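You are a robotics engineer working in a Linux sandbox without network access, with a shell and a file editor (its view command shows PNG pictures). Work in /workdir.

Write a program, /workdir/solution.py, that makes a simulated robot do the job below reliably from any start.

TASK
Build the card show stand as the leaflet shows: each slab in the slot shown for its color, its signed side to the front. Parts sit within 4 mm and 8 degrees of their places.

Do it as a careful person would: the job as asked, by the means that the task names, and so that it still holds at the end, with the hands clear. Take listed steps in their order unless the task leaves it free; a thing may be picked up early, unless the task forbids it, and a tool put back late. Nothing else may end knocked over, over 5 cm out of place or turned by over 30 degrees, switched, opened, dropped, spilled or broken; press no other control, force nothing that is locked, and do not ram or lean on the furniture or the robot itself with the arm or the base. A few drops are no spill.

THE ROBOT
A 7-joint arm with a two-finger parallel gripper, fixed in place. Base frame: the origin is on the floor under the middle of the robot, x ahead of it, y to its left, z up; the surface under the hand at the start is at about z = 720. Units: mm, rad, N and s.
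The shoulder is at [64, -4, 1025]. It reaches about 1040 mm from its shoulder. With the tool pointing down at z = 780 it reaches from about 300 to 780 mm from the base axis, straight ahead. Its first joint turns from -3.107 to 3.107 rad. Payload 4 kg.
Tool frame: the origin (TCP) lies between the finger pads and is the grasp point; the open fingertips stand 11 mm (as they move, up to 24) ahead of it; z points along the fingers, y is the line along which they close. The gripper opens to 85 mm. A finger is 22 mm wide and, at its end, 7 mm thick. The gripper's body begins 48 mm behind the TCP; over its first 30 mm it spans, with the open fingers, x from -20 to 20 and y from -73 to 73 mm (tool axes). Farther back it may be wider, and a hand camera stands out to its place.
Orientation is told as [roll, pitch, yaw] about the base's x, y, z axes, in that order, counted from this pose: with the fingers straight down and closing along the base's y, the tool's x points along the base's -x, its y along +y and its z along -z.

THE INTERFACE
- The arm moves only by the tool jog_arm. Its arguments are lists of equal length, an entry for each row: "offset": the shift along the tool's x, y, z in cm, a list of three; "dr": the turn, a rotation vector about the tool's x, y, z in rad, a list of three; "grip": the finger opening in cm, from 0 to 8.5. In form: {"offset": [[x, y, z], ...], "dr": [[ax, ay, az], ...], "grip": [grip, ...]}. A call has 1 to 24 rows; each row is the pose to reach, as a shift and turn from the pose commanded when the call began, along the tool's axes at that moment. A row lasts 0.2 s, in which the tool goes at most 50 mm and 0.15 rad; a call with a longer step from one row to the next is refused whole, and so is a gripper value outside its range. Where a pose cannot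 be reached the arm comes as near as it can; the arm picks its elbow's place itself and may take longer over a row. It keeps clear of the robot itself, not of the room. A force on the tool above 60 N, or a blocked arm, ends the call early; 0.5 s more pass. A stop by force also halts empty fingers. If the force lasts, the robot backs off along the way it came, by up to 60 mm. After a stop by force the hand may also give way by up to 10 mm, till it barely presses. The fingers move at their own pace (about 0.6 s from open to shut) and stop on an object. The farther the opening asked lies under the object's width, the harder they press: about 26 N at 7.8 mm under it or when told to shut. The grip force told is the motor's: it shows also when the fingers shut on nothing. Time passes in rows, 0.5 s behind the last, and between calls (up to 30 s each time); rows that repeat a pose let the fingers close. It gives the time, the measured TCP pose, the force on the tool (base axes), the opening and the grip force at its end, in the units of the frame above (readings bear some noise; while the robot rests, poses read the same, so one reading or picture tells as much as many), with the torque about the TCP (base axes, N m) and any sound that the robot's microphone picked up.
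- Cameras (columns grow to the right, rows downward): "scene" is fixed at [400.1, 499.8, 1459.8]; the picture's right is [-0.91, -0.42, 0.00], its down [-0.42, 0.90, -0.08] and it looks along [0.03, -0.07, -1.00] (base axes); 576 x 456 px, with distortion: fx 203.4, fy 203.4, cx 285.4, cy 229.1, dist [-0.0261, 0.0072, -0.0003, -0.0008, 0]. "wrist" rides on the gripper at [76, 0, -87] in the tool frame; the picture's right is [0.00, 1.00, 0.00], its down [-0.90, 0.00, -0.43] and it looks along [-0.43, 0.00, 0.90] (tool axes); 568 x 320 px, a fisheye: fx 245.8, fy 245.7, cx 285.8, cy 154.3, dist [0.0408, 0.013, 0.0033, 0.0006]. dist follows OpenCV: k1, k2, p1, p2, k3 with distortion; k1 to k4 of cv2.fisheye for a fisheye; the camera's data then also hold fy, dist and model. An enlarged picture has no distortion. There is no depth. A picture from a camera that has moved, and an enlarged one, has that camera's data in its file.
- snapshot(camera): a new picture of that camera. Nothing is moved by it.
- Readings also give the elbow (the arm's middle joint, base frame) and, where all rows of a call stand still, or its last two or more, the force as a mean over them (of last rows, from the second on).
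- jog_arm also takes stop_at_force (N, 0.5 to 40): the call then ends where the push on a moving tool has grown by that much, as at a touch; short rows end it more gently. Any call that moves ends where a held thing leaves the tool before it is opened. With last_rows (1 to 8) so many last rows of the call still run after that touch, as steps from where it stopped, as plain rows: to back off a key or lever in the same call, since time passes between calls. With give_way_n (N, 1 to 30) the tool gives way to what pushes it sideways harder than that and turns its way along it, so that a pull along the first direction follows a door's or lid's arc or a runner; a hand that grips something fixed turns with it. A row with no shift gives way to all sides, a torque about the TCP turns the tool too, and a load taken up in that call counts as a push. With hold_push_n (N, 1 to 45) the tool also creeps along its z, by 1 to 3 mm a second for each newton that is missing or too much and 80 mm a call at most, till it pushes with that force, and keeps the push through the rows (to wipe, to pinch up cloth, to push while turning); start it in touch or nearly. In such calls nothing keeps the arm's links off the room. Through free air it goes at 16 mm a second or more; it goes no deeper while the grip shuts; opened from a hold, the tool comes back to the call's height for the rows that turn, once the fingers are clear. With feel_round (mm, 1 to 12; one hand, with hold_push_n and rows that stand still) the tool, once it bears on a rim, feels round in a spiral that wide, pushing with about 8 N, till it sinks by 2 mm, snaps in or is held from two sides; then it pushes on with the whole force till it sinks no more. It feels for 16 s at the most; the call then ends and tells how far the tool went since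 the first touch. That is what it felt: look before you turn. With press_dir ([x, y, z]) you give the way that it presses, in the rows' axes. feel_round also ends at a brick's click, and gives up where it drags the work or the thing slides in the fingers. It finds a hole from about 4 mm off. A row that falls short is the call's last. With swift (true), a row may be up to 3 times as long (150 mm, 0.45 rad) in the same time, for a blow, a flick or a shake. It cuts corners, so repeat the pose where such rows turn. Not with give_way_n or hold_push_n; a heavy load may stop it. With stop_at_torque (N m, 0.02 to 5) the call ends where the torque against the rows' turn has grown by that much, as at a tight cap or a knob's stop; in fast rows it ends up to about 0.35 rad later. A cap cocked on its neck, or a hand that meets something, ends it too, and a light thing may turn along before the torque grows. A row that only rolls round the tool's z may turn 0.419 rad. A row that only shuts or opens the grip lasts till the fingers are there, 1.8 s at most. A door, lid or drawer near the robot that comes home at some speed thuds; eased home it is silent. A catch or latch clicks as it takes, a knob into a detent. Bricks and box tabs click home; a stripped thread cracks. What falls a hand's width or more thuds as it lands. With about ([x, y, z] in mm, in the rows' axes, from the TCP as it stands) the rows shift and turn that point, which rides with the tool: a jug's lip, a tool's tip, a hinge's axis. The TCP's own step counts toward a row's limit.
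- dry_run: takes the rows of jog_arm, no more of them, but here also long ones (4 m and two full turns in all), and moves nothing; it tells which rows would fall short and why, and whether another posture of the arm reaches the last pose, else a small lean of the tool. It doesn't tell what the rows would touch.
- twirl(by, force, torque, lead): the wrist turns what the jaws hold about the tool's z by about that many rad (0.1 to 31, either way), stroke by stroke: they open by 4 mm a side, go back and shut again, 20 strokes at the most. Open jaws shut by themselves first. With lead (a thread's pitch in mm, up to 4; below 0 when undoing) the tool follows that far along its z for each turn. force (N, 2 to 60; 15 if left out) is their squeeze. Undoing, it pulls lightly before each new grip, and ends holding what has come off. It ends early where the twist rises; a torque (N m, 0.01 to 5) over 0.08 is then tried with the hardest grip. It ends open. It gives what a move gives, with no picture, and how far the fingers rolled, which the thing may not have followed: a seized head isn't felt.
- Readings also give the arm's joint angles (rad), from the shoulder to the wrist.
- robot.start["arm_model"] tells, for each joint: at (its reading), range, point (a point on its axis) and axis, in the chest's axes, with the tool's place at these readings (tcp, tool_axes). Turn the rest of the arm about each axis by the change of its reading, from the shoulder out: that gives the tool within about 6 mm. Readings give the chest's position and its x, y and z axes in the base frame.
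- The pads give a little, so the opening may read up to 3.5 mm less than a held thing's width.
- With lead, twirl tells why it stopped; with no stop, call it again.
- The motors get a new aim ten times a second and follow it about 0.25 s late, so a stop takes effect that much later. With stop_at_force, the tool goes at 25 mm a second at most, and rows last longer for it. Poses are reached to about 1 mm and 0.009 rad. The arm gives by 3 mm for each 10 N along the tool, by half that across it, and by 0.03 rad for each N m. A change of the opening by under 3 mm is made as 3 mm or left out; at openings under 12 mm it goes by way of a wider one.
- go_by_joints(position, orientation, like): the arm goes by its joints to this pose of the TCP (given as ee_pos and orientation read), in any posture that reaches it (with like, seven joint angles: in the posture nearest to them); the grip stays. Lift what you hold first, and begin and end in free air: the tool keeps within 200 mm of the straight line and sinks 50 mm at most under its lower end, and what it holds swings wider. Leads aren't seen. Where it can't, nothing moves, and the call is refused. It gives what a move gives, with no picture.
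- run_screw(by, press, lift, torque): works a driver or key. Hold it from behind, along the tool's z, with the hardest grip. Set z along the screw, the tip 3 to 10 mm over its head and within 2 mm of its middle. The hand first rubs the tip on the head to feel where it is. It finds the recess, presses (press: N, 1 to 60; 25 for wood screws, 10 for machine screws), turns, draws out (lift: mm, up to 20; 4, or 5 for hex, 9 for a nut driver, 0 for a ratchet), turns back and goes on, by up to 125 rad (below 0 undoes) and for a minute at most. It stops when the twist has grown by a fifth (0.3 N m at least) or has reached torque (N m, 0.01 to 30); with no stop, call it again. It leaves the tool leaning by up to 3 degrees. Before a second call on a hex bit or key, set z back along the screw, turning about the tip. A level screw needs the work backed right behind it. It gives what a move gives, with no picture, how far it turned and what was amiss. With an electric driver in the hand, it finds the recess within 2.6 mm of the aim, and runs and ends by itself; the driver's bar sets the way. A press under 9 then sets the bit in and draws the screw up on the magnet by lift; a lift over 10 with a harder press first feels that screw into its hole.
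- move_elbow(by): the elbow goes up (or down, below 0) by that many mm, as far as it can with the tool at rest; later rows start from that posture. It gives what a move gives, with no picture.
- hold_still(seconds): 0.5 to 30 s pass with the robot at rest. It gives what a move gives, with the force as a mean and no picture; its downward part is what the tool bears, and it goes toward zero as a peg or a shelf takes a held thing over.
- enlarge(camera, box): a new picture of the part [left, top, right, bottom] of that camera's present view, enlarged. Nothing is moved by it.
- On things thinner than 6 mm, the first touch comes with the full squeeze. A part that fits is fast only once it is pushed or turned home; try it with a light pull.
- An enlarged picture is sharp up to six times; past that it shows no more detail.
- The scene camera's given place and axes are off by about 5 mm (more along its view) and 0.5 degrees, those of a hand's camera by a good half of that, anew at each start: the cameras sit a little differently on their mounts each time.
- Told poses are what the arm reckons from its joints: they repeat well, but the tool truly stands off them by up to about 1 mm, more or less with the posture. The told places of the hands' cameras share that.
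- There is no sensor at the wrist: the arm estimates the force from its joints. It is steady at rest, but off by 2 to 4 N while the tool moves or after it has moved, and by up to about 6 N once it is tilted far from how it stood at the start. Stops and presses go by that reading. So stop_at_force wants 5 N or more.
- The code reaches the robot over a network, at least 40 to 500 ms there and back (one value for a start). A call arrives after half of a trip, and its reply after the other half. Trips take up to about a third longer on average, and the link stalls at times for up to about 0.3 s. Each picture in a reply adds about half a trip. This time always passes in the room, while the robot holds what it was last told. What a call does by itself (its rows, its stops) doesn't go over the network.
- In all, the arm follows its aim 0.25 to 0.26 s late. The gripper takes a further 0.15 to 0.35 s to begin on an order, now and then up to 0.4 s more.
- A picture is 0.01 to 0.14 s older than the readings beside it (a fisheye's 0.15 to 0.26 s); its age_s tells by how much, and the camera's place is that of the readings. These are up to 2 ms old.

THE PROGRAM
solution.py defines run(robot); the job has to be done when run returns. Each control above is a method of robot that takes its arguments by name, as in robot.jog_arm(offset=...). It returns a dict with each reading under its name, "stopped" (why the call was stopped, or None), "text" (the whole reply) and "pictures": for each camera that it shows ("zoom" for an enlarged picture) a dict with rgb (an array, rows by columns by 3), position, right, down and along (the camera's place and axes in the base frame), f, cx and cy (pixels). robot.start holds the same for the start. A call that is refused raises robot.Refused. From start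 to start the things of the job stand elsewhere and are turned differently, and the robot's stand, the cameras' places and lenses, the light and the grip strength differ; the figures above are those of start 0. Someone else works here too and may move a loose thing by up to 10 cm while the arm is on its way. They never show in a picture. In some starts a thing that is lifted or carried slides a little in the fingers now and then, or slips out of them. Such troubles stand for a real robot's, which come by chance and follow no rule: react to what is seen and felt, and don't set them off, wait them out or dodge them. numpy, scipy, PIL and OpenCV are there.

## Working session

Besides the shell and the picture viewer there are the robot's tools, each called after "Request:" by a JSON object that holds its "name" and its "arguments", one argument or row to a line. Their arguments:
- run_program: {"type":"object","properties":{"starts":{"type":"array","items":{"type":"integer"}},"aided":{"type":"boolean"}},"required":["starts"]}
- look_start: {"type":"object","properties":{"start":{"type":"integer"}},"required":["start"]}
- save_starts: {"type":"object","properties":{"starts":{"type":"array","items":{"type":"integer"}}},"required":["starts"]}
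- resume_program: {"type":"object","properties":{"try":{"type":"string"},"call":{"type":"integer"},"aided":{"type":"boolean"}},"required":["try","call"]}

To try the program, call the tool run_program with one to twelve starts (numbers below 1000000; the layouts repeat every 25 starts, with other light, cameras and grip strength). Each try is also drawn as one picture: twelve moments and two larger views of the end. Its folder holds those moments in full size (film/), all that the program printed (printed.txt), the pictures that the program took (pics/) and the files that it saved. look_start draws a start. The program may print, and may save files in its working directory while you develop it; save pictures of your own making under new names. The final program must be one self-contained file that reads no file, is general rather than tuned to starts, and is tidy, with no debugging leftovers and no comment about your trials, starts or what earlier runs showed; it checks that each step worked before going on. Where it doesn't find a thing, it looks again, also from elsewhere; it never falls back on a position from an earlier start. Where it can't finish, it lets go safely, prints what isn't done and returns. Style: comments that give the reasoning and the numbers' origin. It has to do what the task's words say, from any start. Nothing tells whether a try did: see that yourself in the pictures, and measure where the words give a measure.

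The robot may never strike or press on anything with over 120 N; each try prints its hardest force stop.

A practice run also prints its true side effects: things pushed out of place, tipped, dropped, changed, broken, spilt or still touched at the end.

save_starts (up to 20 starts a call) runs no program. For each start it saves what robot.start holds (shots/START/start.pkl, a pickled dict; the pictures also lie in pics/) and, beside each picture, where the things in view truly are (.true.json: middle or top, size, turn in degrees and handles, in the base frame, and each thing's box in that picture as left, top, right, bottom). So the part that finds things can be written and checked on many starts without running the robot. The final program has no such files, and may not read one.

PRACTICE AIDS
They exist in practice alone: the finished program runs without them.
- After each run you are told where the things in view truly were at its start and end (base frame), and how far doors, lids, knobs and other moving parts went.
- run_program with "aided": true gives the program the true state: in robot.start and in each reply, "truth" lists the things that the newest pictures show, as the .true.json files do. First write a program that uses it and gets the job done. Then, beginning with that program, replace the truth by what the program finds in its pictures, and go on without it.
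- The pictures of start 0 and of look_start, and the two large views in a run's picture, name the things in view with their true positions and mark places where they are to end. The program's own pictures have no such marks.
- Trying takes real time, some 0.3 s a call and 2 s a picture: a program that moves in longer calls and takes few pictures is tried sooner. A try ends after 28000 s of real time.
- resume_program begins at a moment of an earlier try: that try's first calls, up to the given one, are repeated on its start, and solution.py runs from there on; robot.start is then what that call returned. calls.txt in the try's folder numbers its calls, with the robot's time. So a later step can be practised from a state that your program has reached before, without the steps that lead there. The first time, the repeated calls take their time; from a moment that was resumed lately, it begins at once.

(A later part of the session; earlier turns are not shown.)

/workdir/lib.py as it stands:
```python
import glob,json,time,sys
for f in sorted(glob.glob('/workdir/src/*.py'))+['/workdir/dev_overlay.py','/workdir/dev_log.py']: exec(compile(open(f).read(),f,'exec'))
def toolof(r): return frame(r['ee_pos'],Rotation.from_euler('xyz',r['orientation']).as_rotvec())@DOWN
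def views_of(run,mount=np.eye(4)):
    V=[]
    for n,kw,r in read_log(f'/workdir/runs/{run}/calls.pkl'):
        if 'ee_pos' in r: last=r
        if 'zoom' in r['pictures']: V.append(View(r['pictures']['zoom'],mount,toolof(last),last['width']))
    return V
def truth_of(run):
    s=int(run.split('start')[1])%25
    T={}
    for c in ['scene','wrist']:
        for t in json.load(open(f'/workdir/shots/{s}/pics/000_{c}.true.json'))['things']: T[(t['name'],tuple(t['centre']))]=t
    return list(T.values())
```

```bash
cd /workdir && grep -n "does not go in" runs/033_start15[67]/printed.txt runs/033_start15[67]/trace.txt; sed -n 1,30p t51.py; sed -n 1,40p t35.py; cat dev_trace.py | head -60
```

```text
runs/033_start156/printed.txt:4:  510 #319 TROUBLE in insert the right short post does not go in poa:0.92 bwa:1.00 w 19.9 F [1.5, 1.2, 1.5] 
runs/033_start156/printed.txt:5:Trying again: the right short post does not go in.
runs/033_start156/printed.txt:6:  583 #382 TROUBLE in insert the right short post does not go in poa:0.94 bwa:1.00 w 19.9 F [-0.3, 1.3, 0.8] 
runs/033_start156/printed.txt:7:Trying again: the right short post does not go in.
runs/033_start157/printed.txt:1:  232 #154 TROUBLE in insert the right tall post does not go in poa:0.92 bwa:1.00 w 19.9 F [-0.2, -0.6, -1.5] 
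runs/033_start157/printed.txt:2:Trying again: the right tall post does not go in.
runs/033_start157/printed.txt:3:  305 #216 TROUBLE in insert the right tall post does not go in poa:0.87 bwa:1.00 w 19.9 F [1.7, -2.1, -1.6] 
runs/033_start157/printed.txt:4:Trying again: the right tall post does not go in.
runs/033_start157/printed.txt:22: 1730 #958 TROUBLE in insert the yellow slab does not go in sye:1.00 bwa:0.96 w 6.3 F [0.4, -1.6, -1.0] 
runs/033_start157/printed.txt:23:Trying again: the yellow slab does not go in.
runs/033_start157/printed.txt:24: 1801 #1019 TROUBLE in insert the yellow slab does not go in sye:1.00 bwa:0.92 w 6.3 F [0.9, -1.2, 0.2] 
runs/033_start157/printed.txt:25:Trying again: the yellow slab does not go in.
runs/033_start157/printed.txt:26: 1885 #1086 TROUBLE in insert the yellow slab does not go in sye:1.00 tpa:1.00 w 6.3 F [1.8, -1.9, -0.9] 
runs/033_start157/printed.txt:27:Trying again: the yellow slab does not go in.
runs/033_start157/printed.txt:28: 1958 #1148 TROUBLE in insert the yellow slab does not go in sye:1.00 tpa:1.00 w 6.3 F [0.4, -1.8, 1.0] 
runs/033_start157/printed.txt:29:Trying again: the yellow slab does not go in.
runs/033_start156/trace.txt:77:  510 #319 TROUBLE in insert the right short post does not go in poa:0.92 bwa:1.00 w 19.9 F [1.5, 1.2, 1.5] 
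runs/033_start156/trace.txt:96:  583 #382 TROUBLE in insert the right short post does not go in poa:0.94 bwa:1.00 w 19.9 F [-0.3, 1.3, 0.8] 
runs/033_start157/trace.txt:37:  232 #154 TROUBLE in insert the right tall post does not go in poa:0.92 bwa:1.00 w 19.9 F [-0.2, -0.6, -1.5] 
runs/033_start157/trace.txt:56:  305 #216 TROUBLE in insert the right tall post does not go in poa:0.87 bwa:1.00 w 19.9 F [1.7, -2.1, -1.6] 
runs/033_start157/trace.txt:226: 1730 #958 TROUBLE in insert the yellow slab does not go in sye:1.00 bwa:0.96 w 6.3 F [0.4, -1.6, -1.0] 
runs/033_start157/trace.txt:245: 1801 #1019 TROUBLE in insert the yellow slab does not go in sye:1.00 bwa:0.92 w 6.3 F [0.9, -1.2, 0.2] 
runs/033_start157/trace.txt:265: 1885 #1086 TROUBLE in insert the yellow slab does not go in sye:1.00 tpa:1.00 w 6.3 F [1.8, -1.9, -0.9] 
runs/033_start157/trace.txt:284: 1958 #1148 TROUBLE in insert the yellow slab does not go in sye:1.00 tpa:1.00 w 6.3 F [0.4, -1.8, 1.0] 
exec(open('/workdir/lib.py').read())
run=sys.argv[1]; a,b=int(sys.argv[2]),int(sys.argv[3])
with open(f'runs/{run}/calls.pkl','rb') as f:
    k=0
    while k<=b:
        try: n,kw,r=pickle.load(f)
        except EOFError: break
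        if k>=a:
            if 'ee_pos' in r: print(k,n,np.round(r['ee_pos']),np.round(r['orientation'],2),np.round(r['joint angles'],2),r['stopped'],'w',r['width'],'F',r['force'], np.round(kw['like'],2) if 'like' in kw else '')
            elif n=='dry_run': print(k,n,r['text'][:420].replace('\n',' | '))
            else: print(k,n)
        k+=1
exec(open('/workdir/lib.py').read())
L=read_log(sys.argv[1]+'/calls.pkl')
prev={}
for k in range(int(sys.argv[2]),int(sys.argv[3])):
    name,kw,rep=L[k]
    T=rep.get('truth')
    if not T: continue
    T=T['things'] if isinstance(T,dict) else T
    print(k,name,rep.get('ee_pos'),'|',' ; '.join('%s %s %s'%(t['name'][:9],np.round(t['centre']).astype(int),np.round(t['size']).astype(int)) for t in T if any(w in t['name'] for w in sys.argv[4:])))
import os,sys,traceback
_robot=None; _depth=[0]; _pic=[0]
_tf=open('trace.txt','w')
def _say(*a,loud=False):
    print('%5.0f #%d'%(_robot.last['time'],_robot.n),*a,flush=True,file=_tf)
    if loud: print('%5.0f #%d'%(_robot.last['time'],_robot.n),*a,flush=True)
_fit=fit; _fits=[]
def fit(views,shape,pose,prior,others=Solid(),pivot=None,reach=2.5):
    r=_fit(views,shape,pose,prior,others,pivot,reach)
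    if len(views)==1: _fits.append((views[0],shape,r[0],others,r[1],pose))
    return r
def _dump(tag):
    seen={}
    for v,sh,p,o,m,p0 in sorted(_fits,key=lambda f:f[4]): seen.setdefault(id(v),(v,{}))[1][sh.kind+sh.colour]=(sh,p,o)
    for v,d in seen.values():
        im=bgr(v)
        for sh,p,o in d.values(): draw_fit(im,v,sh,p,o)
        cv2.putText(im,'%d %s'%(_robot.n,tag),(4,560),0,.6,(255,255,255),2)
        cv2.imwrite('ov_%03d_%s.jpg'%(_robot.n,tag),im)
def _rel(a,b):
    d=inv(a)@b; return '%s %s'%(np.round(d[:3,3],1),np.round(turn_of(d)*1000).astype(int))
def _wrap(cls,name,after=None,pics=False):
    if not hasattr(cls,name): return
    f=getattr(cls,name)
    def g(self,*a,**k):
        if pics: _fits.clear()
        pre=dict(grasp=getattr(self,'grasp',None),base=self.base.pose if hasattr(self,'base') else None,pose=getattr(a[0],'pose',None) if a else None,t=_time.process_time(),held=self.held,n=len(_fits))
        try: r=f(self,*a,**k)
        except Trouble as e:
            if not getattr(e,'told',0): _say('TROUBLE in',name,e,_marks(),'w',_robot.last['width'],'F',_robot.last['force'],(_robot.last['stopped'] or '')[:40],loud=True); e.told=1
            if pics: _dump(name)
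            raise
        if after:
            t=after(self,r,pre,*a)
            if t: _say(name,t,_marks() if pics else '','cpu %.0f'%(_time.process_time()-pre['t']))
        if pics: _dump(name)
        return r
    setattr(cls,name,g)
def _marks():
    d={}
    for f in _fits: d[f[1].kind[0]+f[1].colour[:2]]=max(d.get(f[1].kind[0]+f[1].colour[:2],0),round(float(f[4]),2))
    return ' '.join('%s:%.2f'%kv for kv in d.items())
def _pp(q): return '%s:%s'%(q.name[:2]+q.shape.kind[0],None if q.pose is None else '%.0f,%.0f,%.0f/%.0f/%.0f%s'%(*put(q.pose,q.shape.middle),np.degrees(heading(q.pose[:3,0])),np.degrees(np.arccos(min(1,q.pose[2,2]))),'' if q.side_known else '?'))
def _state(s,tag):
    pickle.dump(dict(n=_robot.n,mount=s.arm.mount,gain=s.arm.gain,grasp=s.grasp,held=s.held and s.held.name,poses={p.name:(p.pose,p.built) for p in [s.base,s.rack,s.foam]+s.parts}),open('state_%03d_%s.pkl'%(_robot.n,tag),'wb'))
def _prewrap(name):
    f=getattr(Builder,name)
    def g(self,*a,**k): _state(self,name); return f(self,*a,**k)
    setattr(Builder,name,g)
for _n in ('pick','carry','find_fallen','see_joint','survey','inspect','see_loose'): _prewrap(_n)
_wrap(Builder,'calibrate',lambda s,r,p:'%s base %s %.1f'%(np.round(s.arm.mount[:3,3],1),s.base.pose[:3,3],np.degrees(heading(s.base.pose[:3,0]))),True)
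_wrap(Builder,'survey',lambda s,r,p,*a:' '.join(_pp(q) for q in [s.rack,s.foam]+s.parts if not q.built))
_wrap(Builder,'check_parts',lambda s,r,p,*a:'lost: '+', '.join(q.name for q in [s.rack,s.foam]+s.parts if q.pose is None))
_wrap(Builder,'find_standing',lambda s,r,p,*a:'lost: '+', '.join(q.name for q in [s.rack,s.foam]+s.parts if q.pose is None))
_wrap(Builder,'find_fallen',lambda s,r,p,part,*a:_pp(part))
_wrap(Builder,'look_for_label',lambda s,r,p,part,*a:_fits and ' '.join(_pp(q) for q in s.parts[6:] if not q.built),True)
_cg=Arm.can_go
def can_go(self,*w):
    r=_cg(self,*w)
    if not r or _robot.n<3: _say('  can_go',r,_robot.lastreply['text'][:170],np.array(self.joints))
```

```bash
cd /workdir && sed -n 1,80p runs/033_start157/trace.txt | cut -c1-230; python3 t51.py 033_start157 95 160 | cut -c1-220
```

```text
    0 #1   can_go True every row is in reach [ 1.24  0.35 -0.1   1.65  0.04  1.15  1.8 ]
   48 #39 calibrate [ 74.3  -1.  -84.8] base [555.29 390.37 743.66] -34.1 bwa:1.00 cpu 2
   48 #39 check_parts lost: rack, foam, left tall post, right tall post, top rail, left short post, right short post, middle rail, orange slab, purple slab, green slab, blue slab, red slab, yellow slab  cpu 0
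   48 #39 find_standing lost:   cpu 21
   79 #43   elbow 1169.0 1334.0 1348 [ 0.2 -0.1  0.1] [-1  0  2] [-0.8 -0.1 -0.6] [-3  1  2] None
   81 #45 look_for_label ors:622,133,795/-39/0 pus:663,183,794/-38/0 grs:703,68,794/141/0 bls:785,168,794/-38/0 res:744,118,794/-39/0 yes:704,234,794/141/0 sor:0.91 spu:0.97 sgr:0.98 sbl:1.00 sre:1.00 sye:1.00 cpu 0
   81 #45 survey rat:703,150,734/141/0 fot:296,598,730/140/0 lep:408,590,799/48/0 rip:271,707,799/49/0 tor:252,547,751/140/0 lep:362,629,766/50/0 rip:316,667,766/51/0 mir:297,599,751/140/0 ors:622,133,795/-39/0 pus:663,183,794/-38
   90 #50 see_loose left tall post [ 0.3  0.8 -0.2] [1 1 8] poa:1.00 cpu 0
   95 #53 see_loose left tall post [ 0.2 -0.4  0.4] [-1  0  8] poa:1.00 cpu 0
  108 #63 pick left tall post w 19.9 at [ 0.  0. 79.] tool z [-0. -0. -1.] q [703.69   1.46  -1.75   0.  ]  cpu 1
  110 #66 see_joint held [0.5 0.1 0.5] [0 1 0] stand [ 0.2 -0.1 -0.1] [ 0  0 -1] poa:0.93 bwa:1.00 cpu 0
  114 #68 carry to stand roll 0.00/0.00 depth 15.0 down 1.00 q [682.79   1.36  -1.44   0.  ] j [ 0.79  1.46 -1.16]  cpu 0
  114 #69 see_joint held [0.  0.1 0.2] [0 0 0] stand [-0.1 -0.5  0.2] [ 0  0 -2] poa:0.95 bwa:0.97 cpu 0
  120 #72 insert True off [0.8 0.1 0.8] F [ 0.2 -1.2  1.7]   cpu 0
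  123 #75 see_built left tall post [-0.3  0.6 -0.2] [ 1  1 -1] poa:1.00 cpu 0
  134 #80 see_loose right tall post [-0.3  0.2 -0.1] [ 1  0 -2] poa:1.00 cpu 0
  142 #86 see_loose right tall post [0.  0.2 0. ] [ 0  0 -1] poa:1.00 cpu 0
  156 #96 pick right tall post w 19.9 at [ 3.  0. 80.] tool z [ 0.2   0.   -0.98] q [695.2    1.22   2.66   0.09]  cpu 1
  169 #101 see_joint held [-0.2 -0.4 -1.4] [ 2  0 -1] stand [-0.1  0.9  0.5] [1 1 3] poa:0.83 bwa:0.96 cpu 0
  173 #103 carry to stand roll 0.00/0.00 depth 15.0 down 0.98 q [681.95   1.17  -2.65  -0.1 ] j [ 0.98  1.38 -2.32]  cpu 1
  173 #104 see_joint held [-0.1 -0.  -0. ] [ 1  0 -1] stand [ 0.1 -0.  -0. ] [0 0 0] poa:0.83 bwa:1.00 cpu 0
  179 #108   cut short stopped in row 7: the force on the tool changed by as much a F [-0.1 -1.8  0.6] w 19.9 [ -2.5   0.3 -14.5] [-3  2  3] []
  181 #110 see_joint held [-0.   0.3  0. ] [ 2  0 -1] stand [0.  0.1 0. ] [0 0 1] poa:0.90 bwa:1.00 cpu 0
  187 #115   cut short stopped in row 6: the force on the tool changed by as much a F [ 0.5 -1.3  0.2] w 19.9 [ -3.2  -0.7 -14.4] [-4  3  6] []
  189 #117 see_joint held [0. 0. 0.] [1 0 0] stand [-0.1 -0.2 -0.1] [ 0  0 -2] poa:0.84 bwa:1.00 cpu 0
  193 #120   cut short stopped in row 5: the force on the tool changed by as much a F [ 0.7 -1.9  0.6] w 19.9 [ -2.5   0.5 -14.9] [4 2 3] []
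  195 #122 see_joint held [-0.  0.  0.] [0 0 0] stand [ 0.1  0.3 -0. ] [0 0 0] poa:0.92 bwa:1.00 cpu 0
  201 #127   cut short stopped in row 6: the force on the tool changed by as much a F [ 0.2 -1.7  0.8] w 19.9 [ -3.9  -0.5 -15.1] [2 2 4] []
  203 #129 see_joint held [0. 0. 0.] [0 0 0] stand [ 0.2 -0.2 -0.1] [0 0 0] poa:0.86 bwa:1.00 cpu 0
  208 #132   cut short stopped in row 6: the force on the tool changed by as much a F [ 1.4 -0.9  0.1] w 19.9 [ -2.9  -0.1 -14.6] [4 2 3] []
  209 #134 see_joint held [ 0.   0.1 -0. ] [ 1  0 -1] stand [-0.1  0.  -0. ] [0 0 1] poa:0.94 bwa:1.00 cpu 0
  215 #139   cut short stopped in row 5: the force on the tool changed by as much a F [ 0.5 -2.8 -0.4] w 19.9 [ -2.8  -0.  -14.4] [1 2 4] []
  217 #141 see_joint held [ 0.   0.1 -0. ] [1 0 0] stand [-0.   0.4  0. ] [0 0 0] poa:0.89 bwa:1.00 cpu 0
  223 #146   cut short stopped in row 5: the force on the tool changed by as much a F [ 0.  -2.5 -1. ] w 19.9 [ -3.5   0.1 -14.4] [2 2 5] []
  224 #148 see_joint held [ 0.1 -0.1 -0. ] [0 0 0] stand [ 0.  -0.2  0.1] [0 0 0] poa:0.92 bwa:1.00 cpu 0
  231 #153   cut short stopped in row 5: the force on the tool changed by as much a F [ 0.3 -2.7  0. ] w 19.9 [ -2.6  -0.4 -15.7] [1 1 5] []
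  232 #154 TROUBLE in insert the right tall post does not go in poa:0.92 bwa:1.00 w 19.9 F [-0.2, -0.6, -1.5] 
  238 #159 see_joint held [-0.1 -0.1  0. ] [0 0 0] stand [-0.1 -0.1 -0.1] [1 0 1] poa:0.87 bwa:0.96 cpu 0
  242 #161 carry to stand roll 0.00/0.00 depth 15.0 down 0.98 q [681.77   1.17  -2.66  -0.09] j [ 0.92  1.35 -2.34]  cpu 0
  242 #162 see_joint held [-0.1  0.1 -0. ] [0 0 0] stand [0.1 0.1 0. ] [ 0  0 -1] poa:0.94 bwa:1.00 cpu 0
  248 #167   cut short stopped in row 4: the force on the tool changed by as much a F [ 0.9 -1.6  1.2] w 19.9 [ -4.3   0.1 -15.2] [3 3 4] []
  250 #169 see_joint held [-0. -0.  0.] [0 0 0] stand [-0.  -0.3 -0.1] [0 0 1] poa:0.90 bwa:1.00 cpu 0
  255 #173   cut short stopped in row 6: the force on the tool changed by as much a F [ 0.4 -0.8  0.1] w 19.9 [ -2.3  -0.6 -15.4] [3 3 5] []
  257 #175 see_joint held [-0.1  0.  -0. ] [0 0 0] stand [-0.1  0.1  0.1] [ 0  0 -1] poa:0.95 bwa:1.00 cpu 0
  263 #180   cut short stopped in row 6: the force on the tool changed by as much a F [ 2.  -2.2  0.7] w 19.9 [ -3.4  -0.7 -14. ] [3 3 4] []
  265 #182 see_joint held [0.1 0.  0. ] [0 0 0] stand [ 0.   0.  -0.1] [0 0 0] poa:0.92 bwa:1.00 cpu 0
  271 #187   cut short stopped in row 6: the force on the tool changed by as much a F [ 1.9 -2.5 -0.3] w 19.9 [ -2.6   0.  -15.3] [3 3 5] []
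  273 #189 see_joint held [-0.  -0.1 -0.1] [-1  0  0] stand [-0.  -0.2  0. ] [0 0 0] poa:0.85 bwa:1.00 cpu 0
  280 #194   cut short stopped in row 6: the force on the tool changed by as much a F [-0.4 -2.  -0.4] w 19.9 [ -3.3  -0.1 -15. ] [3 3 5] []
  281 #196 see_joint held [-0.1  0.1 -0. ] [1 0 0] stand [0.  0.6 0.1] [0 0 0] poa:0.95 bwa:1.00 cpu 0
  288 #201   cut short stopped in row 5: the force on the tool changed by as much a F [ 0.1 -0.6  0.9] w 19.9 [ -3.3  -0.8 -14.6] [2 3 5] []
  289 #203 see_joint held [ 0.1 -0.2  0. ] [-1  0  1] stand [ 0.1 -0.4 -0. ] [0 0 0] poa:0.91 bwa:1.00 cpu 0
  296 #208   cut short stopped in row 6: the force on the tool changed by as much a F [ 1.1 -2.1  0.4] w 19.9 [ -2.8   0.1 -15.2] [3 3 2] []
  297 #210 see_joint held [-0.   0.1 -0.1] [0 0 0] stand [-0.  -0.2  0. ] [0 0 0] poa:0.87 bwa:1.00 cpu 0
  304 #215   cut short stopped in row 5: the force on the tool changed by as much a F [ 0.4 -0.3 -0.8] w 19.9 [ -3.5  -1.1 -15.3] [3 3 3] []
  305 #216 TROUBLE in insert the right tall post does not go in poa:0.87 bwa:1.00 w 19.9 F [1.7, -2.1, -1.6] 
  314 #221 see_joint held [0.  0.1 0.2] [ 1  0 -1] stand [0. 0. 0.] [0 0 0] poa:0.84 tpa:0.97 cpu 0
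  320 #223 carry to foam! roll 0.00/0.00 depth 15.0 down 0.98 q [689.2    1.35  -1.61  -0.21] j [ 0.67  1.47 -1.39]  cpu 1
  320 #224 see_joint held [-0.   0.   0.1] [0 0 0] stand [0. 0. 0.] [0 0 0] poa:0.85 tpa:1.00 cpu 0
  327 #229 insert True off [-1.7  0.3  0.9] F [ 1.1 -1.9  3.7]   cpu 0
  334 #235 see_loose right tall post [ 1.3  0.3 -0.1] [ 1  0 -9] poa:1.00 cpu 0
  342 #241 see_loose right tall post [-0.3 -0.   0.4] [1 1 2] poa:1.00 cpu 0
  353 #249 pick right tall post w 19.9 at [ 3.  0. 80.] tool z [ 0.2   0.   -0.98] q [694.91   1.39  -1.63  -0.2 ]  cpu 1
  359 #253 see_joint held [  5.6  -1.7 -14.6] [-11 -85  -3] stand [-0.7 -0.2  0.3] [0 0 1] poa:0.94 bwa:0.97 cpu 1
  362 #256 see_joint held [ 0.1  0.  -0.1] [0 0 0] stand [ 0.5  0.3 -0.3] [ 1 -1  0] poa:0.97 bwa:0.97 cpu 0
  366 #258 carry to stand roll 0.00/0.00 depth 15.0 down 0.99 q [715.1    1.44  -2.69  -0.06] j [ 0.84  1.54 -2.5 ]  cpu 2
  366 #259 see_joint held [0.  0.2 0. ] [ 1  0 -1] stand [ 0.3 -0.2 -0.2] [-1  0  2] poa:0.99 bwa:1.00 cpu 0
  374 #264 insert True off [-0.2 -0.2  1.3] F [-0.4 -1.7  3.2]   cpu 0
  377 #267 see_built right tall post [-0.2  0.3  0.4] [3 0 2] poa:1.00 cpu 0
  386 #271 see_loose top rail [-0.2 -0.6  0.1] [ 0  0 -2] rwa:1.00 cpu 0
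  394 #277 see_loose top rail [-0.1 -0.1 -0. ] [0 0 0] rwa:1.00 cpu 0
  404 #284 pick top rail w 30.1 at [0. 0. 4.] tool z [-0.  0. -1.] q [585.93   0.94  -1.94   0.  ]  cpu 2
  408 #287 see_joint held [ 0.1 -0.5  0.1] [ 0  0 -1] stand [-0.   0.2  0.1] [ 0 -1 -2] rwa:0.91 bwa:0.99 cpu 0
  412 #289 carry to stand roll 0.04/0.00 depth 18.0 down 1.00 q [703.51   1.48  -1.28  -0.01] j [ 0.67  1.54 -1.09]  cpu 0
  412 #290 see_joint held [ 0. -0.  0.] [0 0 0] stand [0.  0.2 0. ] [ 0 -1  0] rwa:0.99 bwa:1.00 cpu 0
  420 #295 insert True off [0.  0.2 0.6] F [0.3 0.  1. ]   cpu 0
  423 #298 see_built top rail [ 0.4  0.2 -0.1] [-3  1 -3] rwa:0.93 cpu 0
  423 #298   plan left short post open 40 [ 0.  0. 65.] [array([-0.02, -0.01, 28.  ])] down 0.96 cpu 5
  437 #303 see_loose left short post [-0.3  0.5  0.2] [  0   1 -15] poa:1.00 cpu 0
  445 #309 see_loose left short post [ 0.   0.1 -0. ] [-1  0 -1] poa:0.98 cpu 0
95 jog_arm [269. 705. 843.] [ 0.   -0.2   0.86] [ 1.37  1.09  0.18  0.72 -0.08  1.16  2.72] None w 19.9 F [-0.2, -2.4, 0.4] 
96 jog_arm [270. 704. 872.] [ 0.   -0.2   0.86] [ 1.37  1.07  0.18  0.68 -0.08  1.22  2.72] None w 19.9 F [1.6, -1.6, -2.9] 
97 dry_run every row is in reach
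98 jog_arm [410. 606. 956.] [ 0.2   0.05 -0.93] [ 1.2   0.9   0.4   0.8  -0.31  1.29  1.3 ] None w 19.9 F [0.9, -0.6, 0.6] 
99 jog_arm [541. 498. 956.] [-0.19  0.08  2.89] [ 1.08  0.94  0.83  0.86 -0.73  1.37 -0.71] None w 19.9 F [0.5, -1.6, -0.3] 
100 jog_arm [672. 378. 962.] [ 0.   -0.2   0.97] [ 0.75  1.06  1.03  0.6  -0.99  1.57 -2.42] None w 19.9 F [0.4, -2.6, 0.3] 
101 enlarge
102 jog_arm [672. 379. 898.] [ 0.   -0.2   0.97] [ 0.8   1.11  1.    0.75 -0.99  1.43 -2.34] None w 19.9 F [0.3, -1.1, -1.2] 
103 jog_arm [672. 380. 873.] [ 0.   -0.2   0.98] [ 0.81  1.13  0.98  0.8  -1.    1.38 -2.32] None w 19.9 F [0.1, -0.6, 0.4] 
104 enlarge
105 jog_arm [672. 380. 866.] [ 0.   -0.2   0.98] [ 0.82  1.14  1.01  0.81 -1.03  1.37 -2.3 ] None w 19.9 F [1.5, -2.2, -0.8] 
106 jog_arm [672. 379. 866.] [ 0.   -0.2   0.97] [ 0.82  1.14  1.    0.81 -1.03  1.37 -2.3 ] None w 19.9 F [-0.3, -1.5, 0.8] 
107 jog_arm [672. 380. 866.] [ 0.   -0.2   0.97] [ 0.82  1.14  1.    0.8  -1.03  1.37 -2.31] None w 19.9 F [-0.3, -1.3, -0.5] 
108 jog_arm [672. 380. 864.] [ 0.   -0.2   0.97] [ 0.82  1.14  1.    0.81 -1.02  1.37 -2.31] stopped in row 7: the force on the tool changed by as much as was asked; the commanded pose now lies on the row's line, as far 
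109 jog_arm [673. 380. 874.] [ 0.   -0.2   0.98] [ 0.81  1.14  1.    0.79 -1.02  1.39 -2.32] None w 19.9 F [1.0, -1.0, -1.4] 
110 enlarge
111 jog_arm [672. 380. 866.] [ 0.   -0.2   0.98] [ 0.82  1.14  1.    0.8  -1.02  1.37 -2.31] None w 19.9 F [0.0, -1.3, 0.9] 
112 jog_arm [673. 379. 866.] [ 0.   -0.2   0.97] [ 0.81  1.14  1.    0.8  -1.02  1.37 -2.31] None w 19.9 F [0.6, -0.9, -0.1] 
113 jog_arm [673. 379. 867.] [ 0.   -0.2   0.98] [ 0.81  1.14  1.    0.8  -1.02  1.37 -2.31] None w 19.9 F [-0.4, -2.1, 0.1] 
114 jog_arm [672. 380. 866.] [ 0.   -0.2   0.98] [ 0.81  1.14  1.    0.8  -1.02  1.37 -2.31] None w 19.9 F [1.1, -2.2, -1.5] 
115 jog_arm [672. 380. 864.] [ 0.   -0.2   0.97] [ 0.81  1.14  0.99  0.81 -1.01  1.36 -2.31] stopped in row 6: the force on the tool changed by as much as was asked; the commanded pose now lies on the row's line, as far 
116 jog_arm [671. 380. 874.] [ 0.   -0.2   0.97] [ 0.81  1.13  0.99  0.8  -1.01  1.38 -2.32] None w 19.9 F [1.4, -1.5, 0.2] 
117 enlarge
118 jog_arm [672. 379. 866.] [-0.01 -0.2   0.98] [ 0.82  1.14  0.99  0.82 -1.    1.36 -2.31] None w 19.9 F [1.5, -1.9, -1.2] 
119 jog_arm [672. 379. 866.] [-0.01 -0.2   0.98] [ 0.82  1.14  0.99  0.82 -1.    1.36 -2.31] None w 19.9 F [1.5, -1.8, -1.2] 
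120 jog_arm [672. 379. 864.] [-0.01 -0.2   0.98] [ 0.82  1.14  0.98  0.82 -1.    1.35 -2.31] stopped in row 5: the force on the tool changed by as much as was asked; the commanded pose now lies on the row's line, as far 
121 jog_arm [673. 380. 874.] [-0.01 -0.2   0.98] [ 0.81  1.13  0.99  0.8  -1.    1.37 -2.32] None w 19.9 F [0.3, -2.0, -0.3] 
122 enlarge
123 jog_arm [672. 380. 866.] [-0.01 -0.2   0.98] [ 0.82  1.13  0.98  0.81 -1.    1.35 -2.31] None w 19.9 F [2.2, -0.3, -0.3] 
124 jog_arm [671. 381. 866.] [-0.01 -0.2   0.98] [ 0.82  1.13  0.98  0.82 -1.    1.35 -2.31] None w 19.9 F [1.3, -2.2, -0.2] 
125 jog_arm [672. 380. 866.] [-0.01 -0.2   0.98] [ 0.82  1.13  0.98  0.81 -1.    1.36 -2.31] None w 19.9 F [-0.1, -0.9, -0.4] 
126 jog_arm [671. 381. 866.] [-0.01 -0.2   0.98] [ 0.82  1.13  0.98  0.82 -1.    1.35 -2.31] None w 19.9 F [1.1, -1.4, 0.2] 
127 jog_arm [671. 381. 864.] [-0.   -0.2   0.98] [ 0.82  1.13  0.98  0.82 -1.    1.35 -2.31] stopped in row 6: the force on the tool changed by as much as was asked; the commanded pose now lies on the row's line, as far 
128 jog_arm [670. 380. 873.] [-0.01 -0.2   0.98] [ 0.82  1.12  0.98  0.81 -0.99  1.36 -2.32] None w 19.9 F [1.5, -1.6, 0.9] 
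129 enlarge
130 jog_arm [672. 380. 865.] [-0.01 -0.2   0.98] [ 0.82  1.13  0.97  0.81 -0.99  1.35 -2.32] None w 19.9 F [0.1, -1.7, -1.5] 
131 jog_arm [673. 380. 866.] [-0.01 -0.2   0.98] [ 0.81  1.13  0.97  0.81 -0.99  1.35 -2.32] None w 19.9 F [0.2, -1.9, -0.9] 
132 jog_arm [673. 380. 864.] [-0.01 -0.2   0.98] [ 0.81  1.13  0.97  0.81 -0.99  1.35 -2.32] stopped in row 6: the force on the tool changed by as much as was asked; the commanded pose now lies on the row's line, as far 
133 jog_arm [672. 380. 874.] [-0.01 -0.2   0.98] [ 0.81  1.12  0.97  0.8  -0.98  1.36 -2.33] None w 19.9 F [0.0, -3.2, -0.6] 
134 enlarge
135 jog_arm [671. 379. 866.] [-0.01 -0.2   0.98] [ 0.82  1.13  0.96  0.82 -0.98  1.35 -2.31] None w 19.9 F [1.1, -2.9, -0.3] 
136 jog_arm [672. 379. 866.] [-0.01 -0.2   0.98] [ 0.81  1.13  0.96  0.82 -0.98  1.35 -2.31] None w 19.9 F [1.5, -2.1, -0.4] 
137 jog_arm [671. 379. 866.] [-0.01 -0.2   0.98] [ 0.82  1.13  0.96  0.82 -0.98  1.35 -2.31] None w 19.9 F [2.7, -1.3, -2.0] 
138 jog_arm [671. 379. 866.] [-0.01 -0.2   0.98] [ 0.82  1.13  0.96  0.82 -0.98  1.35 -2.31] None w 19.9 F [2.5, -1.1, -2.1] 
139 jog_arm [672. 379. 864.] [-0.   -0.2   0.98] [ 0.81  1.13  0.96  0.82 -0.98  1.34 -2.31] stopped in row 5: the force on the tool changed by as much as was asked; the commanded pose now lies on the row's line, as far 
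140 jog_arm [672. 379. 874.] [-0.01 -0.2   0.98] [ 0.81  1.12  0.96  0.81 -0.97  1.36 -2.32] None w 19.9 F [1.2, -2.4, -1.9] 
141 enlarge
142 jog_arm [674. 380. 866.] [-0.01 -0.2   0.98] [ 0.81  1.13  0.96  0.8  -0.98  1.35 -2.32] None w 19.9 F [2.5, -1.8, 0.6] 
143 jog_arm [674. 379. 866.] [-0.01 -0.2   0.98] [ 0.81  1.13  0.96  0.81 -0.97  1.35 -2.32] None w 19.9 F [1.4, -1.8, 0.8] 
144 jog_arm [674. 379. 866.] [-0.01 -0.2   0.98] [ 0.81  1.13  0.96  0.81 -0.97  1.35 -2.32] None w 19.9 F [1.4, -1.7, 0.8] 
145 jog_arm [674. 379. 866.] [-0.01 -0.2   0.98] [ 0.8   1.13  0.96  0.8  -0.97  1.35 -2.32] None w 19.9 F [2.0, -3.3, -1.4] 
146 jog_arm [674. 380. 864.] [-0.01 -0.2   0.98] [ 0.8   1.13  0.95  0.8  -0.97  1.35 -2.32] stopped in row 5: the force on the tool changed by as much as was asked; the commanded pose now lies on the row's line, as far 
147 jog_arm [674. 378. 874.] [-0.01 -0.2   0.98] [ 0.8   1.12  0.95  0.79 -0.96  1.36 -2.33] None w 19.9 F [0.1, -1.7, -0.3] 
148 enlarge
149 jog_arm [671. 381. 867.] [-0.01 -0.2   0.98] [ 0.81  1.12  0.95  0.82 -0.96  1.34 -2.32] None w 19.9 F [1.1, -2.5, 0.1] 
150 jog_arm [671. 381. 866.] [-0.01 -0.2   0.98] [ 0.81  1.12  0.95  0.82 -0.97  1.34 -2.32] None w 19.9 F [2.0, -2.5, -0.7] 
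151 jog_arm [670. 381. 867.] [-0.01 -0.2   0.98] [ 0.82  1.12  0.95  0.82 -0.96  1.34 -2.32] None w 19.9 F [-0.5, -2.1, 0.0] 
152 jog_arm [671. 380. 866.] [-0.01 -0.2   0.98] [ 0.81  1.12  0.95  0.82 -0.96  1.34 -2.32] None w 19.9 F [0.8, -0.9, -0.8] 
153 jog_arm [670. 380. 864.] [-0.   -0.2   0.98] [ 0.81  1.12  0.94  0.82 -0.96  1.34 -2.32] stopped in row 5: the force on the tool changed by as much as was asked; the commanded pose now lies on the row's line, as far 
154 jog_arm [671. 381. 872.] [-0.01 -0.2   0.98] [ 0.81  1.12  0.94  0.81 -0.96  1.35 -2.33] None w 19.9 F [-0.2, -0.6, -1.5] 
155 hold_still [671. 381. 872.] [-0.01 -0.2   0.98] [ 0.81  1.12  0.94  0.81 -0.96  1.35 -2.33] None w 19.9 F [-0.3, -0.8, -1.1] 
156 jog_arm [670. 381. 913.] [-0.01 -0.2   0.98] [ 0.79  1.08  0.95  0.73 -0.93  1.43 -2.37] None w 19.9 F [0.8, -1.8, -1.3] 
157 dry_run every row is in reach
158 jog_arm [673. 380. 913.] [-0.01 -0.2   0.98] [ 0.78  1.08  0.94  0.72 -0.93  1.43 -2.38] None w 19.9 F [0.9, -1.5, -0.6] 
159 enlarge
160 jog_arm [672. 381. 898.] [-0.01 -0.2   0.98] [ 0.79  1.09  0.94  0.75 -0.93  1.4  -2.36] None w 19.9 F [0.7, -2.5, 0.8] 
```

```bash
cd /workdir && ls runs/033_start157 | grep -E "ov_(09|10|11|25)" ; python3 t35.py runs/033_start157 86 112 "tall" | cut -c1-260; grep -n "def \|^class " src/a_geom.py src/b_parts.py src/c_vision.py src/e_plan.py | cut -c1-150
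```

```text
ov_1000_see_joint.jpg
ov_1006_see_joint.jpg
ov_1013_see_joint.jpg
ov_101_see_joint.jpg
ov_1025_see_joint.jpg
ov_1028_see_joint.jpg
ov_1031_see_joint.jpg
ov_1038_see_joint.jpg
ov_1045_see_joint.jpg
ov_104_see_joint.jpg
ov_1052_see_joint.jpg
ov_1059_see_joint.jpg
ov_1066_see_joint.jpg
ov_1073_see_joint.jpg
ov_1080_see_joint.jpg
ov_1091_see_joint.jpg
ov_1094_see_joint.jpg
ov_1101_see_joint.jpg
ov_1108_see_joint.jpg
ov_110_see_joint.jpg
ov_1114_see_joint.jpg
ov_1121_see_joint.jpg
ov_1128_see_joint.jpg
ov_1135_see_joint.jpg
ov_1142_see_joint.jpg
ov_1177_hunt.jpg
ov_117_see_joint.jpg
ov_1192_hunt.jpg
ov_1198_look_for_label.jpg
ov_253_see_joint.jpg
ov_256_see_joint.jpg
ov_259_see_joint.jpg
86 enlarge None | tall post [503 497 803] [ 20  20 148] ; tall post [270 707 799] [ 20  20 148]
87 jog_arm [268.5, 704.9, 855.9] | tall post [503 497 803] [ 20  20 148] ; tall post [270 707 799] [ 20  20 148]
88 jog_arm [269.6, 704.3, 855.9] | tall post [503 497 803] [ 20  20 148] ; tall post [270 707 799] [ 20  20 148]
89 jog_arm [268.5, 705.2, 856.3] | tall post [503 497 803] [ 20  20 148] ; tall post [270 707 799] [ 20  20 148]
90 jog_arm [268.6, 705.2, 856.3] | tall post [503 497 803] [ 20  20 148] ; tall post [270 707 799] [ 20  20 148]
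91 jog_arm [269.3, 704.4, 842.7] | tall post [503 497 803] [ 20  20 148] ; tall post [270 707 799] [ 20  20 148]
92 jog_arm [268.3, 705.1, 843.0] | tall post [503 497 803] [ 20  20 148] ; tall post [270 707 799] [ 20  20 148]
93 jog_arm [268.3, 705.1, 843.0] | tall post [503 497 803] [ 20  20 148] ; tall post [270 707 799] [ 20  20 148]
94 jog_arm [269.4, 704.6, 843.4] | tall post [503 497 803] [ 20  20 148] ; tall post [270 707 799] [ 20  20 148]
95 jog_arm [269.4, 704.6, 843.4] | tall post [503 497 803] [ 20  20 148] ; tall post [271 707 799] [ 20  20 148]
96 jog_arm [269.7, 704.3, 871.6] | tall post [503 497 803] [ 20  20 148] ; tall post [271 707 827] [ 20  20 148]
97 dry_run None | tall post [503 497 803] [ 20  20 148] ; tall post [271 707 827] [ 20  20 148]
98 jog_arm [410.5, 606.4, 956.4] | tall post [503 497 803] [ 20  20 148] ; tall post [412 619 914] [ 20  20 148]
99 jog_arm [540.9, 497.9, 956.1] | tall post [503 497 803] [ 20  20 148] ; tall post [552 504 911] [ 20  20 148]
100 jog_arm [671.6, 377.6, 962.0] | tall post [503 497 803] [ 20  20 148] ; tall post [673 381 916] [ 20  20 148]
101 enlarge None | tall post [503 497 803] [ 20  20 148] ; tall post [673 381 916] [ 20  20 148]
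102 jog_arm [672.0, 379.3, 898.4] | tall post [503 497 803] [ 20  20 148] ; tall post [674 383 852] [ 20  20 148]
103 jog_arm [671.8, 379.6, 873.3] | tall post [503 497 803] [ 20  20 148] ; tall post [674 383 827] [ 20  20 148]
104 enlarge None | tall post [503 497 803] [ 20  20 148] ; tall post [674 383 827] [ 20  20 148]
105 jog_arm [671.6, 379.5, 865.9] | tall post [503 497 803] [ 20  20 148] ; tall post [674 383 820] [ 20  20 148]
106 jog_arm [672.2, 379.0, 866.2] | tall post [503 497 803] [ 20  20 148] ; tall post [674 382 820] [ 20  20 148]
107 jog_arm [672.5, 379.5, 866.4] | tall post [503 497 803] [ 20  20 148] ; tall post [675 383 820] [ 20  20 148]
108 jog_arm [672.3, 380.0, 863.9] | tall post [503 497 803] [ 20  20 148] ; tall post [674 383 818] [ 20  20 148]
109 jog_arm [673.3, 379.7, 873.5] | tall post [503 497 803] [ 20  20 148] ; tall post [675 383 827] [ 20  20 148]
110 enlarge None | tall post [503 497 803] [ 20  20 148] ; tall post [675 383 827] [ 20  20 148]
111 jog_arm [672.0, 380.1, 866.0] | tall post [503 497 803] [ 20  20 148] ; tall post [674 383 820] [ 20  20 148]
src/a_geom.py:26:def frame(at=(0, 0, 0), turn=(0, 0, 0)):
src/a_geom.py:34:def put(pose, points):
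src/a_geom.py:39:def shifted(pose, by):
src/a_geom.py:43:def turned(pose, turn, about):
src/a_geom.py:48:def turn_of(pose):
src/a_geom.py:52:def heading(vector):
src/a_geom.py:56:def wrap(angle):
src/a_geom.py:60:def dot(a, b):
src/a_geom.py:65:def unit(vectors):
src/a_geom.py:69:def between(a, b, share):
src/a_geom.py:78:class Solid:
src/a_geom.py:81:    def __init__(self, boxes=()):
src/a_geom.py:86:    def at(self, pose):
src/a_geom.py:92:    def __add__(self, other):
src/a_geom.py:97:    def dots(self):
src/a_geom.py:112:    def local(self, points):
src/a_geom.py:116:    def distance(self, points):
src/a_geom.py:123:    def near(self, low, high):
src/a_geom.py:130:    def gap(self, other, enough=30.0):
src/a_geom.py:150:    def depth(self, eye, points, grow=0.0):
src/a_geom.py:161:    def hides(self, eye, points, grow=0.0):
src/a_geom.py:166:def box(x, y, z):
src/a_geom.py:179:def linkage(width):
src/a_geom.py:194:def link(a, b, side, half_x, radius):
src/a_geom.py:204:def hand(width):
src/b_parts.py:23:class Shape:
src/b_parts.py:26:    def __init__(self, kind, colour, stands=0.0, depth=0.0, tip=0.0):
src/b_parts.py:32:    def edge(self, a, b, first, second, gap, radius=0.0, rim=False, faint=0):
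src/b_parts.py:44:    def block(self, x, y, z, gap, radius=0.0, skip=(), faint=0):
src/b_parts.py:61:    def hole(self, x, y, z, size, face=Z, faint=0):
src/b_parts.py:72:    def done(self):
src/b_parts.py:86:def base_shape():
src/b_parts.py:96:def rack_shape():
src/b_parts.py:104:def foam_shape():
src/b_parts.py:112:def post_shape(length):
src/b_parts.py:119:def rail_shape():
src/b_parts.py:129:def slab_shape(colour):
src/b_parts.py:137:def assembly(members, slabs):
src/b_parts.py:156:def upright(pose):
src/b_parts.py:160:def spins(count):
src/b_parts.py:165:def symmetries(shape):
src/b_parts.py:170:class Seat:
src/b_parts.py:176:    def __init__(self, carrier, place, turns, depth=0.0, cost=0.0):
src/b_parts.py:179:    def pose(self):
src/b_parts.py:183:class Part:
src/b_parts.py:186:    def __init__(self, name, shape, carrier=None, place=(0, 0, 0), needs=()):
src/b_parts.py:194:    def solid(self):
src/b_parts.py:197:    def offset(self, pose=None):
src/b_parts.py:202:def kit():
src/c_vision.py:6:class View:
src/c_vision.py:9:    def __init__(self, picture, mount, tool, width, gain=None):
src/c_vision.py:20:    def eye(self):
src/c_vision.py:23:    def pixels(self, points, pose=None):
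src/c_vision.py:28:    def rays(self, pixels):
src/c_vision.py:32:    def ranges(self, solid):
src/c_vision.py:38:    def at_height(self, pixels, z):
src/c_vision.py:44:    def shows(self, pixels, margin=2):
src/c_vision.py:47:    def grain(self, point):
src/c_vision.py:51:    def lookup(self, layer, pixels):
src/c_vision.py:57:    def tones(self):
src/c_vision.py:67:    def colour(self, name):
src/c_vision.py:84:    def filled(self, name, gap):
src/c_vision.py:89:    def balance(self):
src/c_vision.py:103:def outline(shape, eyes, chosen=slice(None)):
src/c_vision.py:124:def contrast(view, shape, poses, step, chosen, by_colour=0.0, ranges=None, alike=None):
src/c_vision.py:162:def scatter(pose, pivot, steps):
src/c_vision.py:173:def level(pose, point):
src/c_vision.py:178:def visible(view, shape, pose, others):
src/c_vision.py:191:def climb(view, shape, pose, spread, others=Solid(), pivot=None, by_colour=0.0):
src/c_vision.py:216:class Sighting:
src/c_vision.py:219:    def __init__(self, view, shape, pose, others, reach):
src/c_vision.py:261:    def misses(self, pose, camera=None):
src/c_vision.py:266:    def weights(self):
src/c_vision.py:271:    def agreement(self, pose, faint_too=False):
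src/c_vision.py:278:def solve(misses, seen, prior, start, tolerance):
src/c_vision.py:302:def fit(views, shape, pose, prior, others=Solid(), pivot=None, reach=2.5):
src/c_vision.py:313:    def moved(step):
src/c_vision.py:329:def resting(shift, turn, sag=0.5):
src/c_vision.py:337:def socket(shape, pose):
src/c_vision.py:346:def candidates(view, shape, others, around, count):
src/c_vision.py:387:def support(view, shape, pose, others):
src/c_vision.py:401:def confirm(views, shape, pose, others):
src/c_vision.py:418:def find(views, shape, others, wanted=1, around=None):
src/c_vision.py:420:    def middle(pose):
src/c_vision.py:445:def stains(views, colour, others, alike, around, span):
src/c_vision.py:466:def guesses(shape, grid, value, around, dice):
src/c_vision.py:487:def sinking(shape, poses, others, holes, count=40):
src/c_vision.py:499:def hunt(views, shape, others, alike, holes, around, span, hints=()):
src/c_vision.py:520:    def leap():
src/c_vision.py:549:    def rated(pose):
src/c_vision.py:569:def borne_out(views, shape, pose, others, faint_too=True):
src/c_vision.py:578:def signed_side(view, shape, pose, others):
src/e_plan.py:15:def fingertip(width):
src/e_plan.py:19:def width_of(shape, grasp):
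src/e_plan.py:24:def by_faces(shape, grasp):
src/e_plan.py:28:def strain(*tools):
src/e_plan.py:38:def tightest(way, moving, room, enough=8.0, too_little=-np.inf):
src/e_plan.py:49:def squeeze(room, *sweeps):
src/e_plan.py:59:def cheapest(options):
src/e_plan.py:74:def standing_grasps(shape):
src/e_plan.py:88:def fallen_grasps(shape, pose):
src/e_plan.py:121:class Placing:
src/e_plan.py:128:    def __init__(self, shape, seat, spin, roll, grasp):
src/e_plan.py:138:    def pose(self, depth):
src/e_plan.py:145:    def parting(self, grasp):
src/e_plan.py:161:def placings(part, seats, grasp, room):
src/e_plan.py:165:    def work_out(placing, inside, hover):
src/e_plan.py:201:def plain_seats(shape, lyings, tops, room):
src/e_plan.py:222:            def work_out(seat=seat, pose=pose, tool=tool):
src/e_plan.py:230:def sideways(pose):
src/e_plan.py:236:def way_out(part, room):
src/e_plan.py:259:def plan_grip(part, seat_lists, room, failed):
src/e_plan.py:269:    def pick_up(grasp):
src/e_plan.py:286:    def work_out(grasp, options):
src/e_plan.py:295:    def choices(grasps, seats):
src/e_plan.py:313:def plan_push(part, room, failed):
src/e_plan.py:325:    def work_out(first, last):
src/e_plan.py:332:    def touches(shift):
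```

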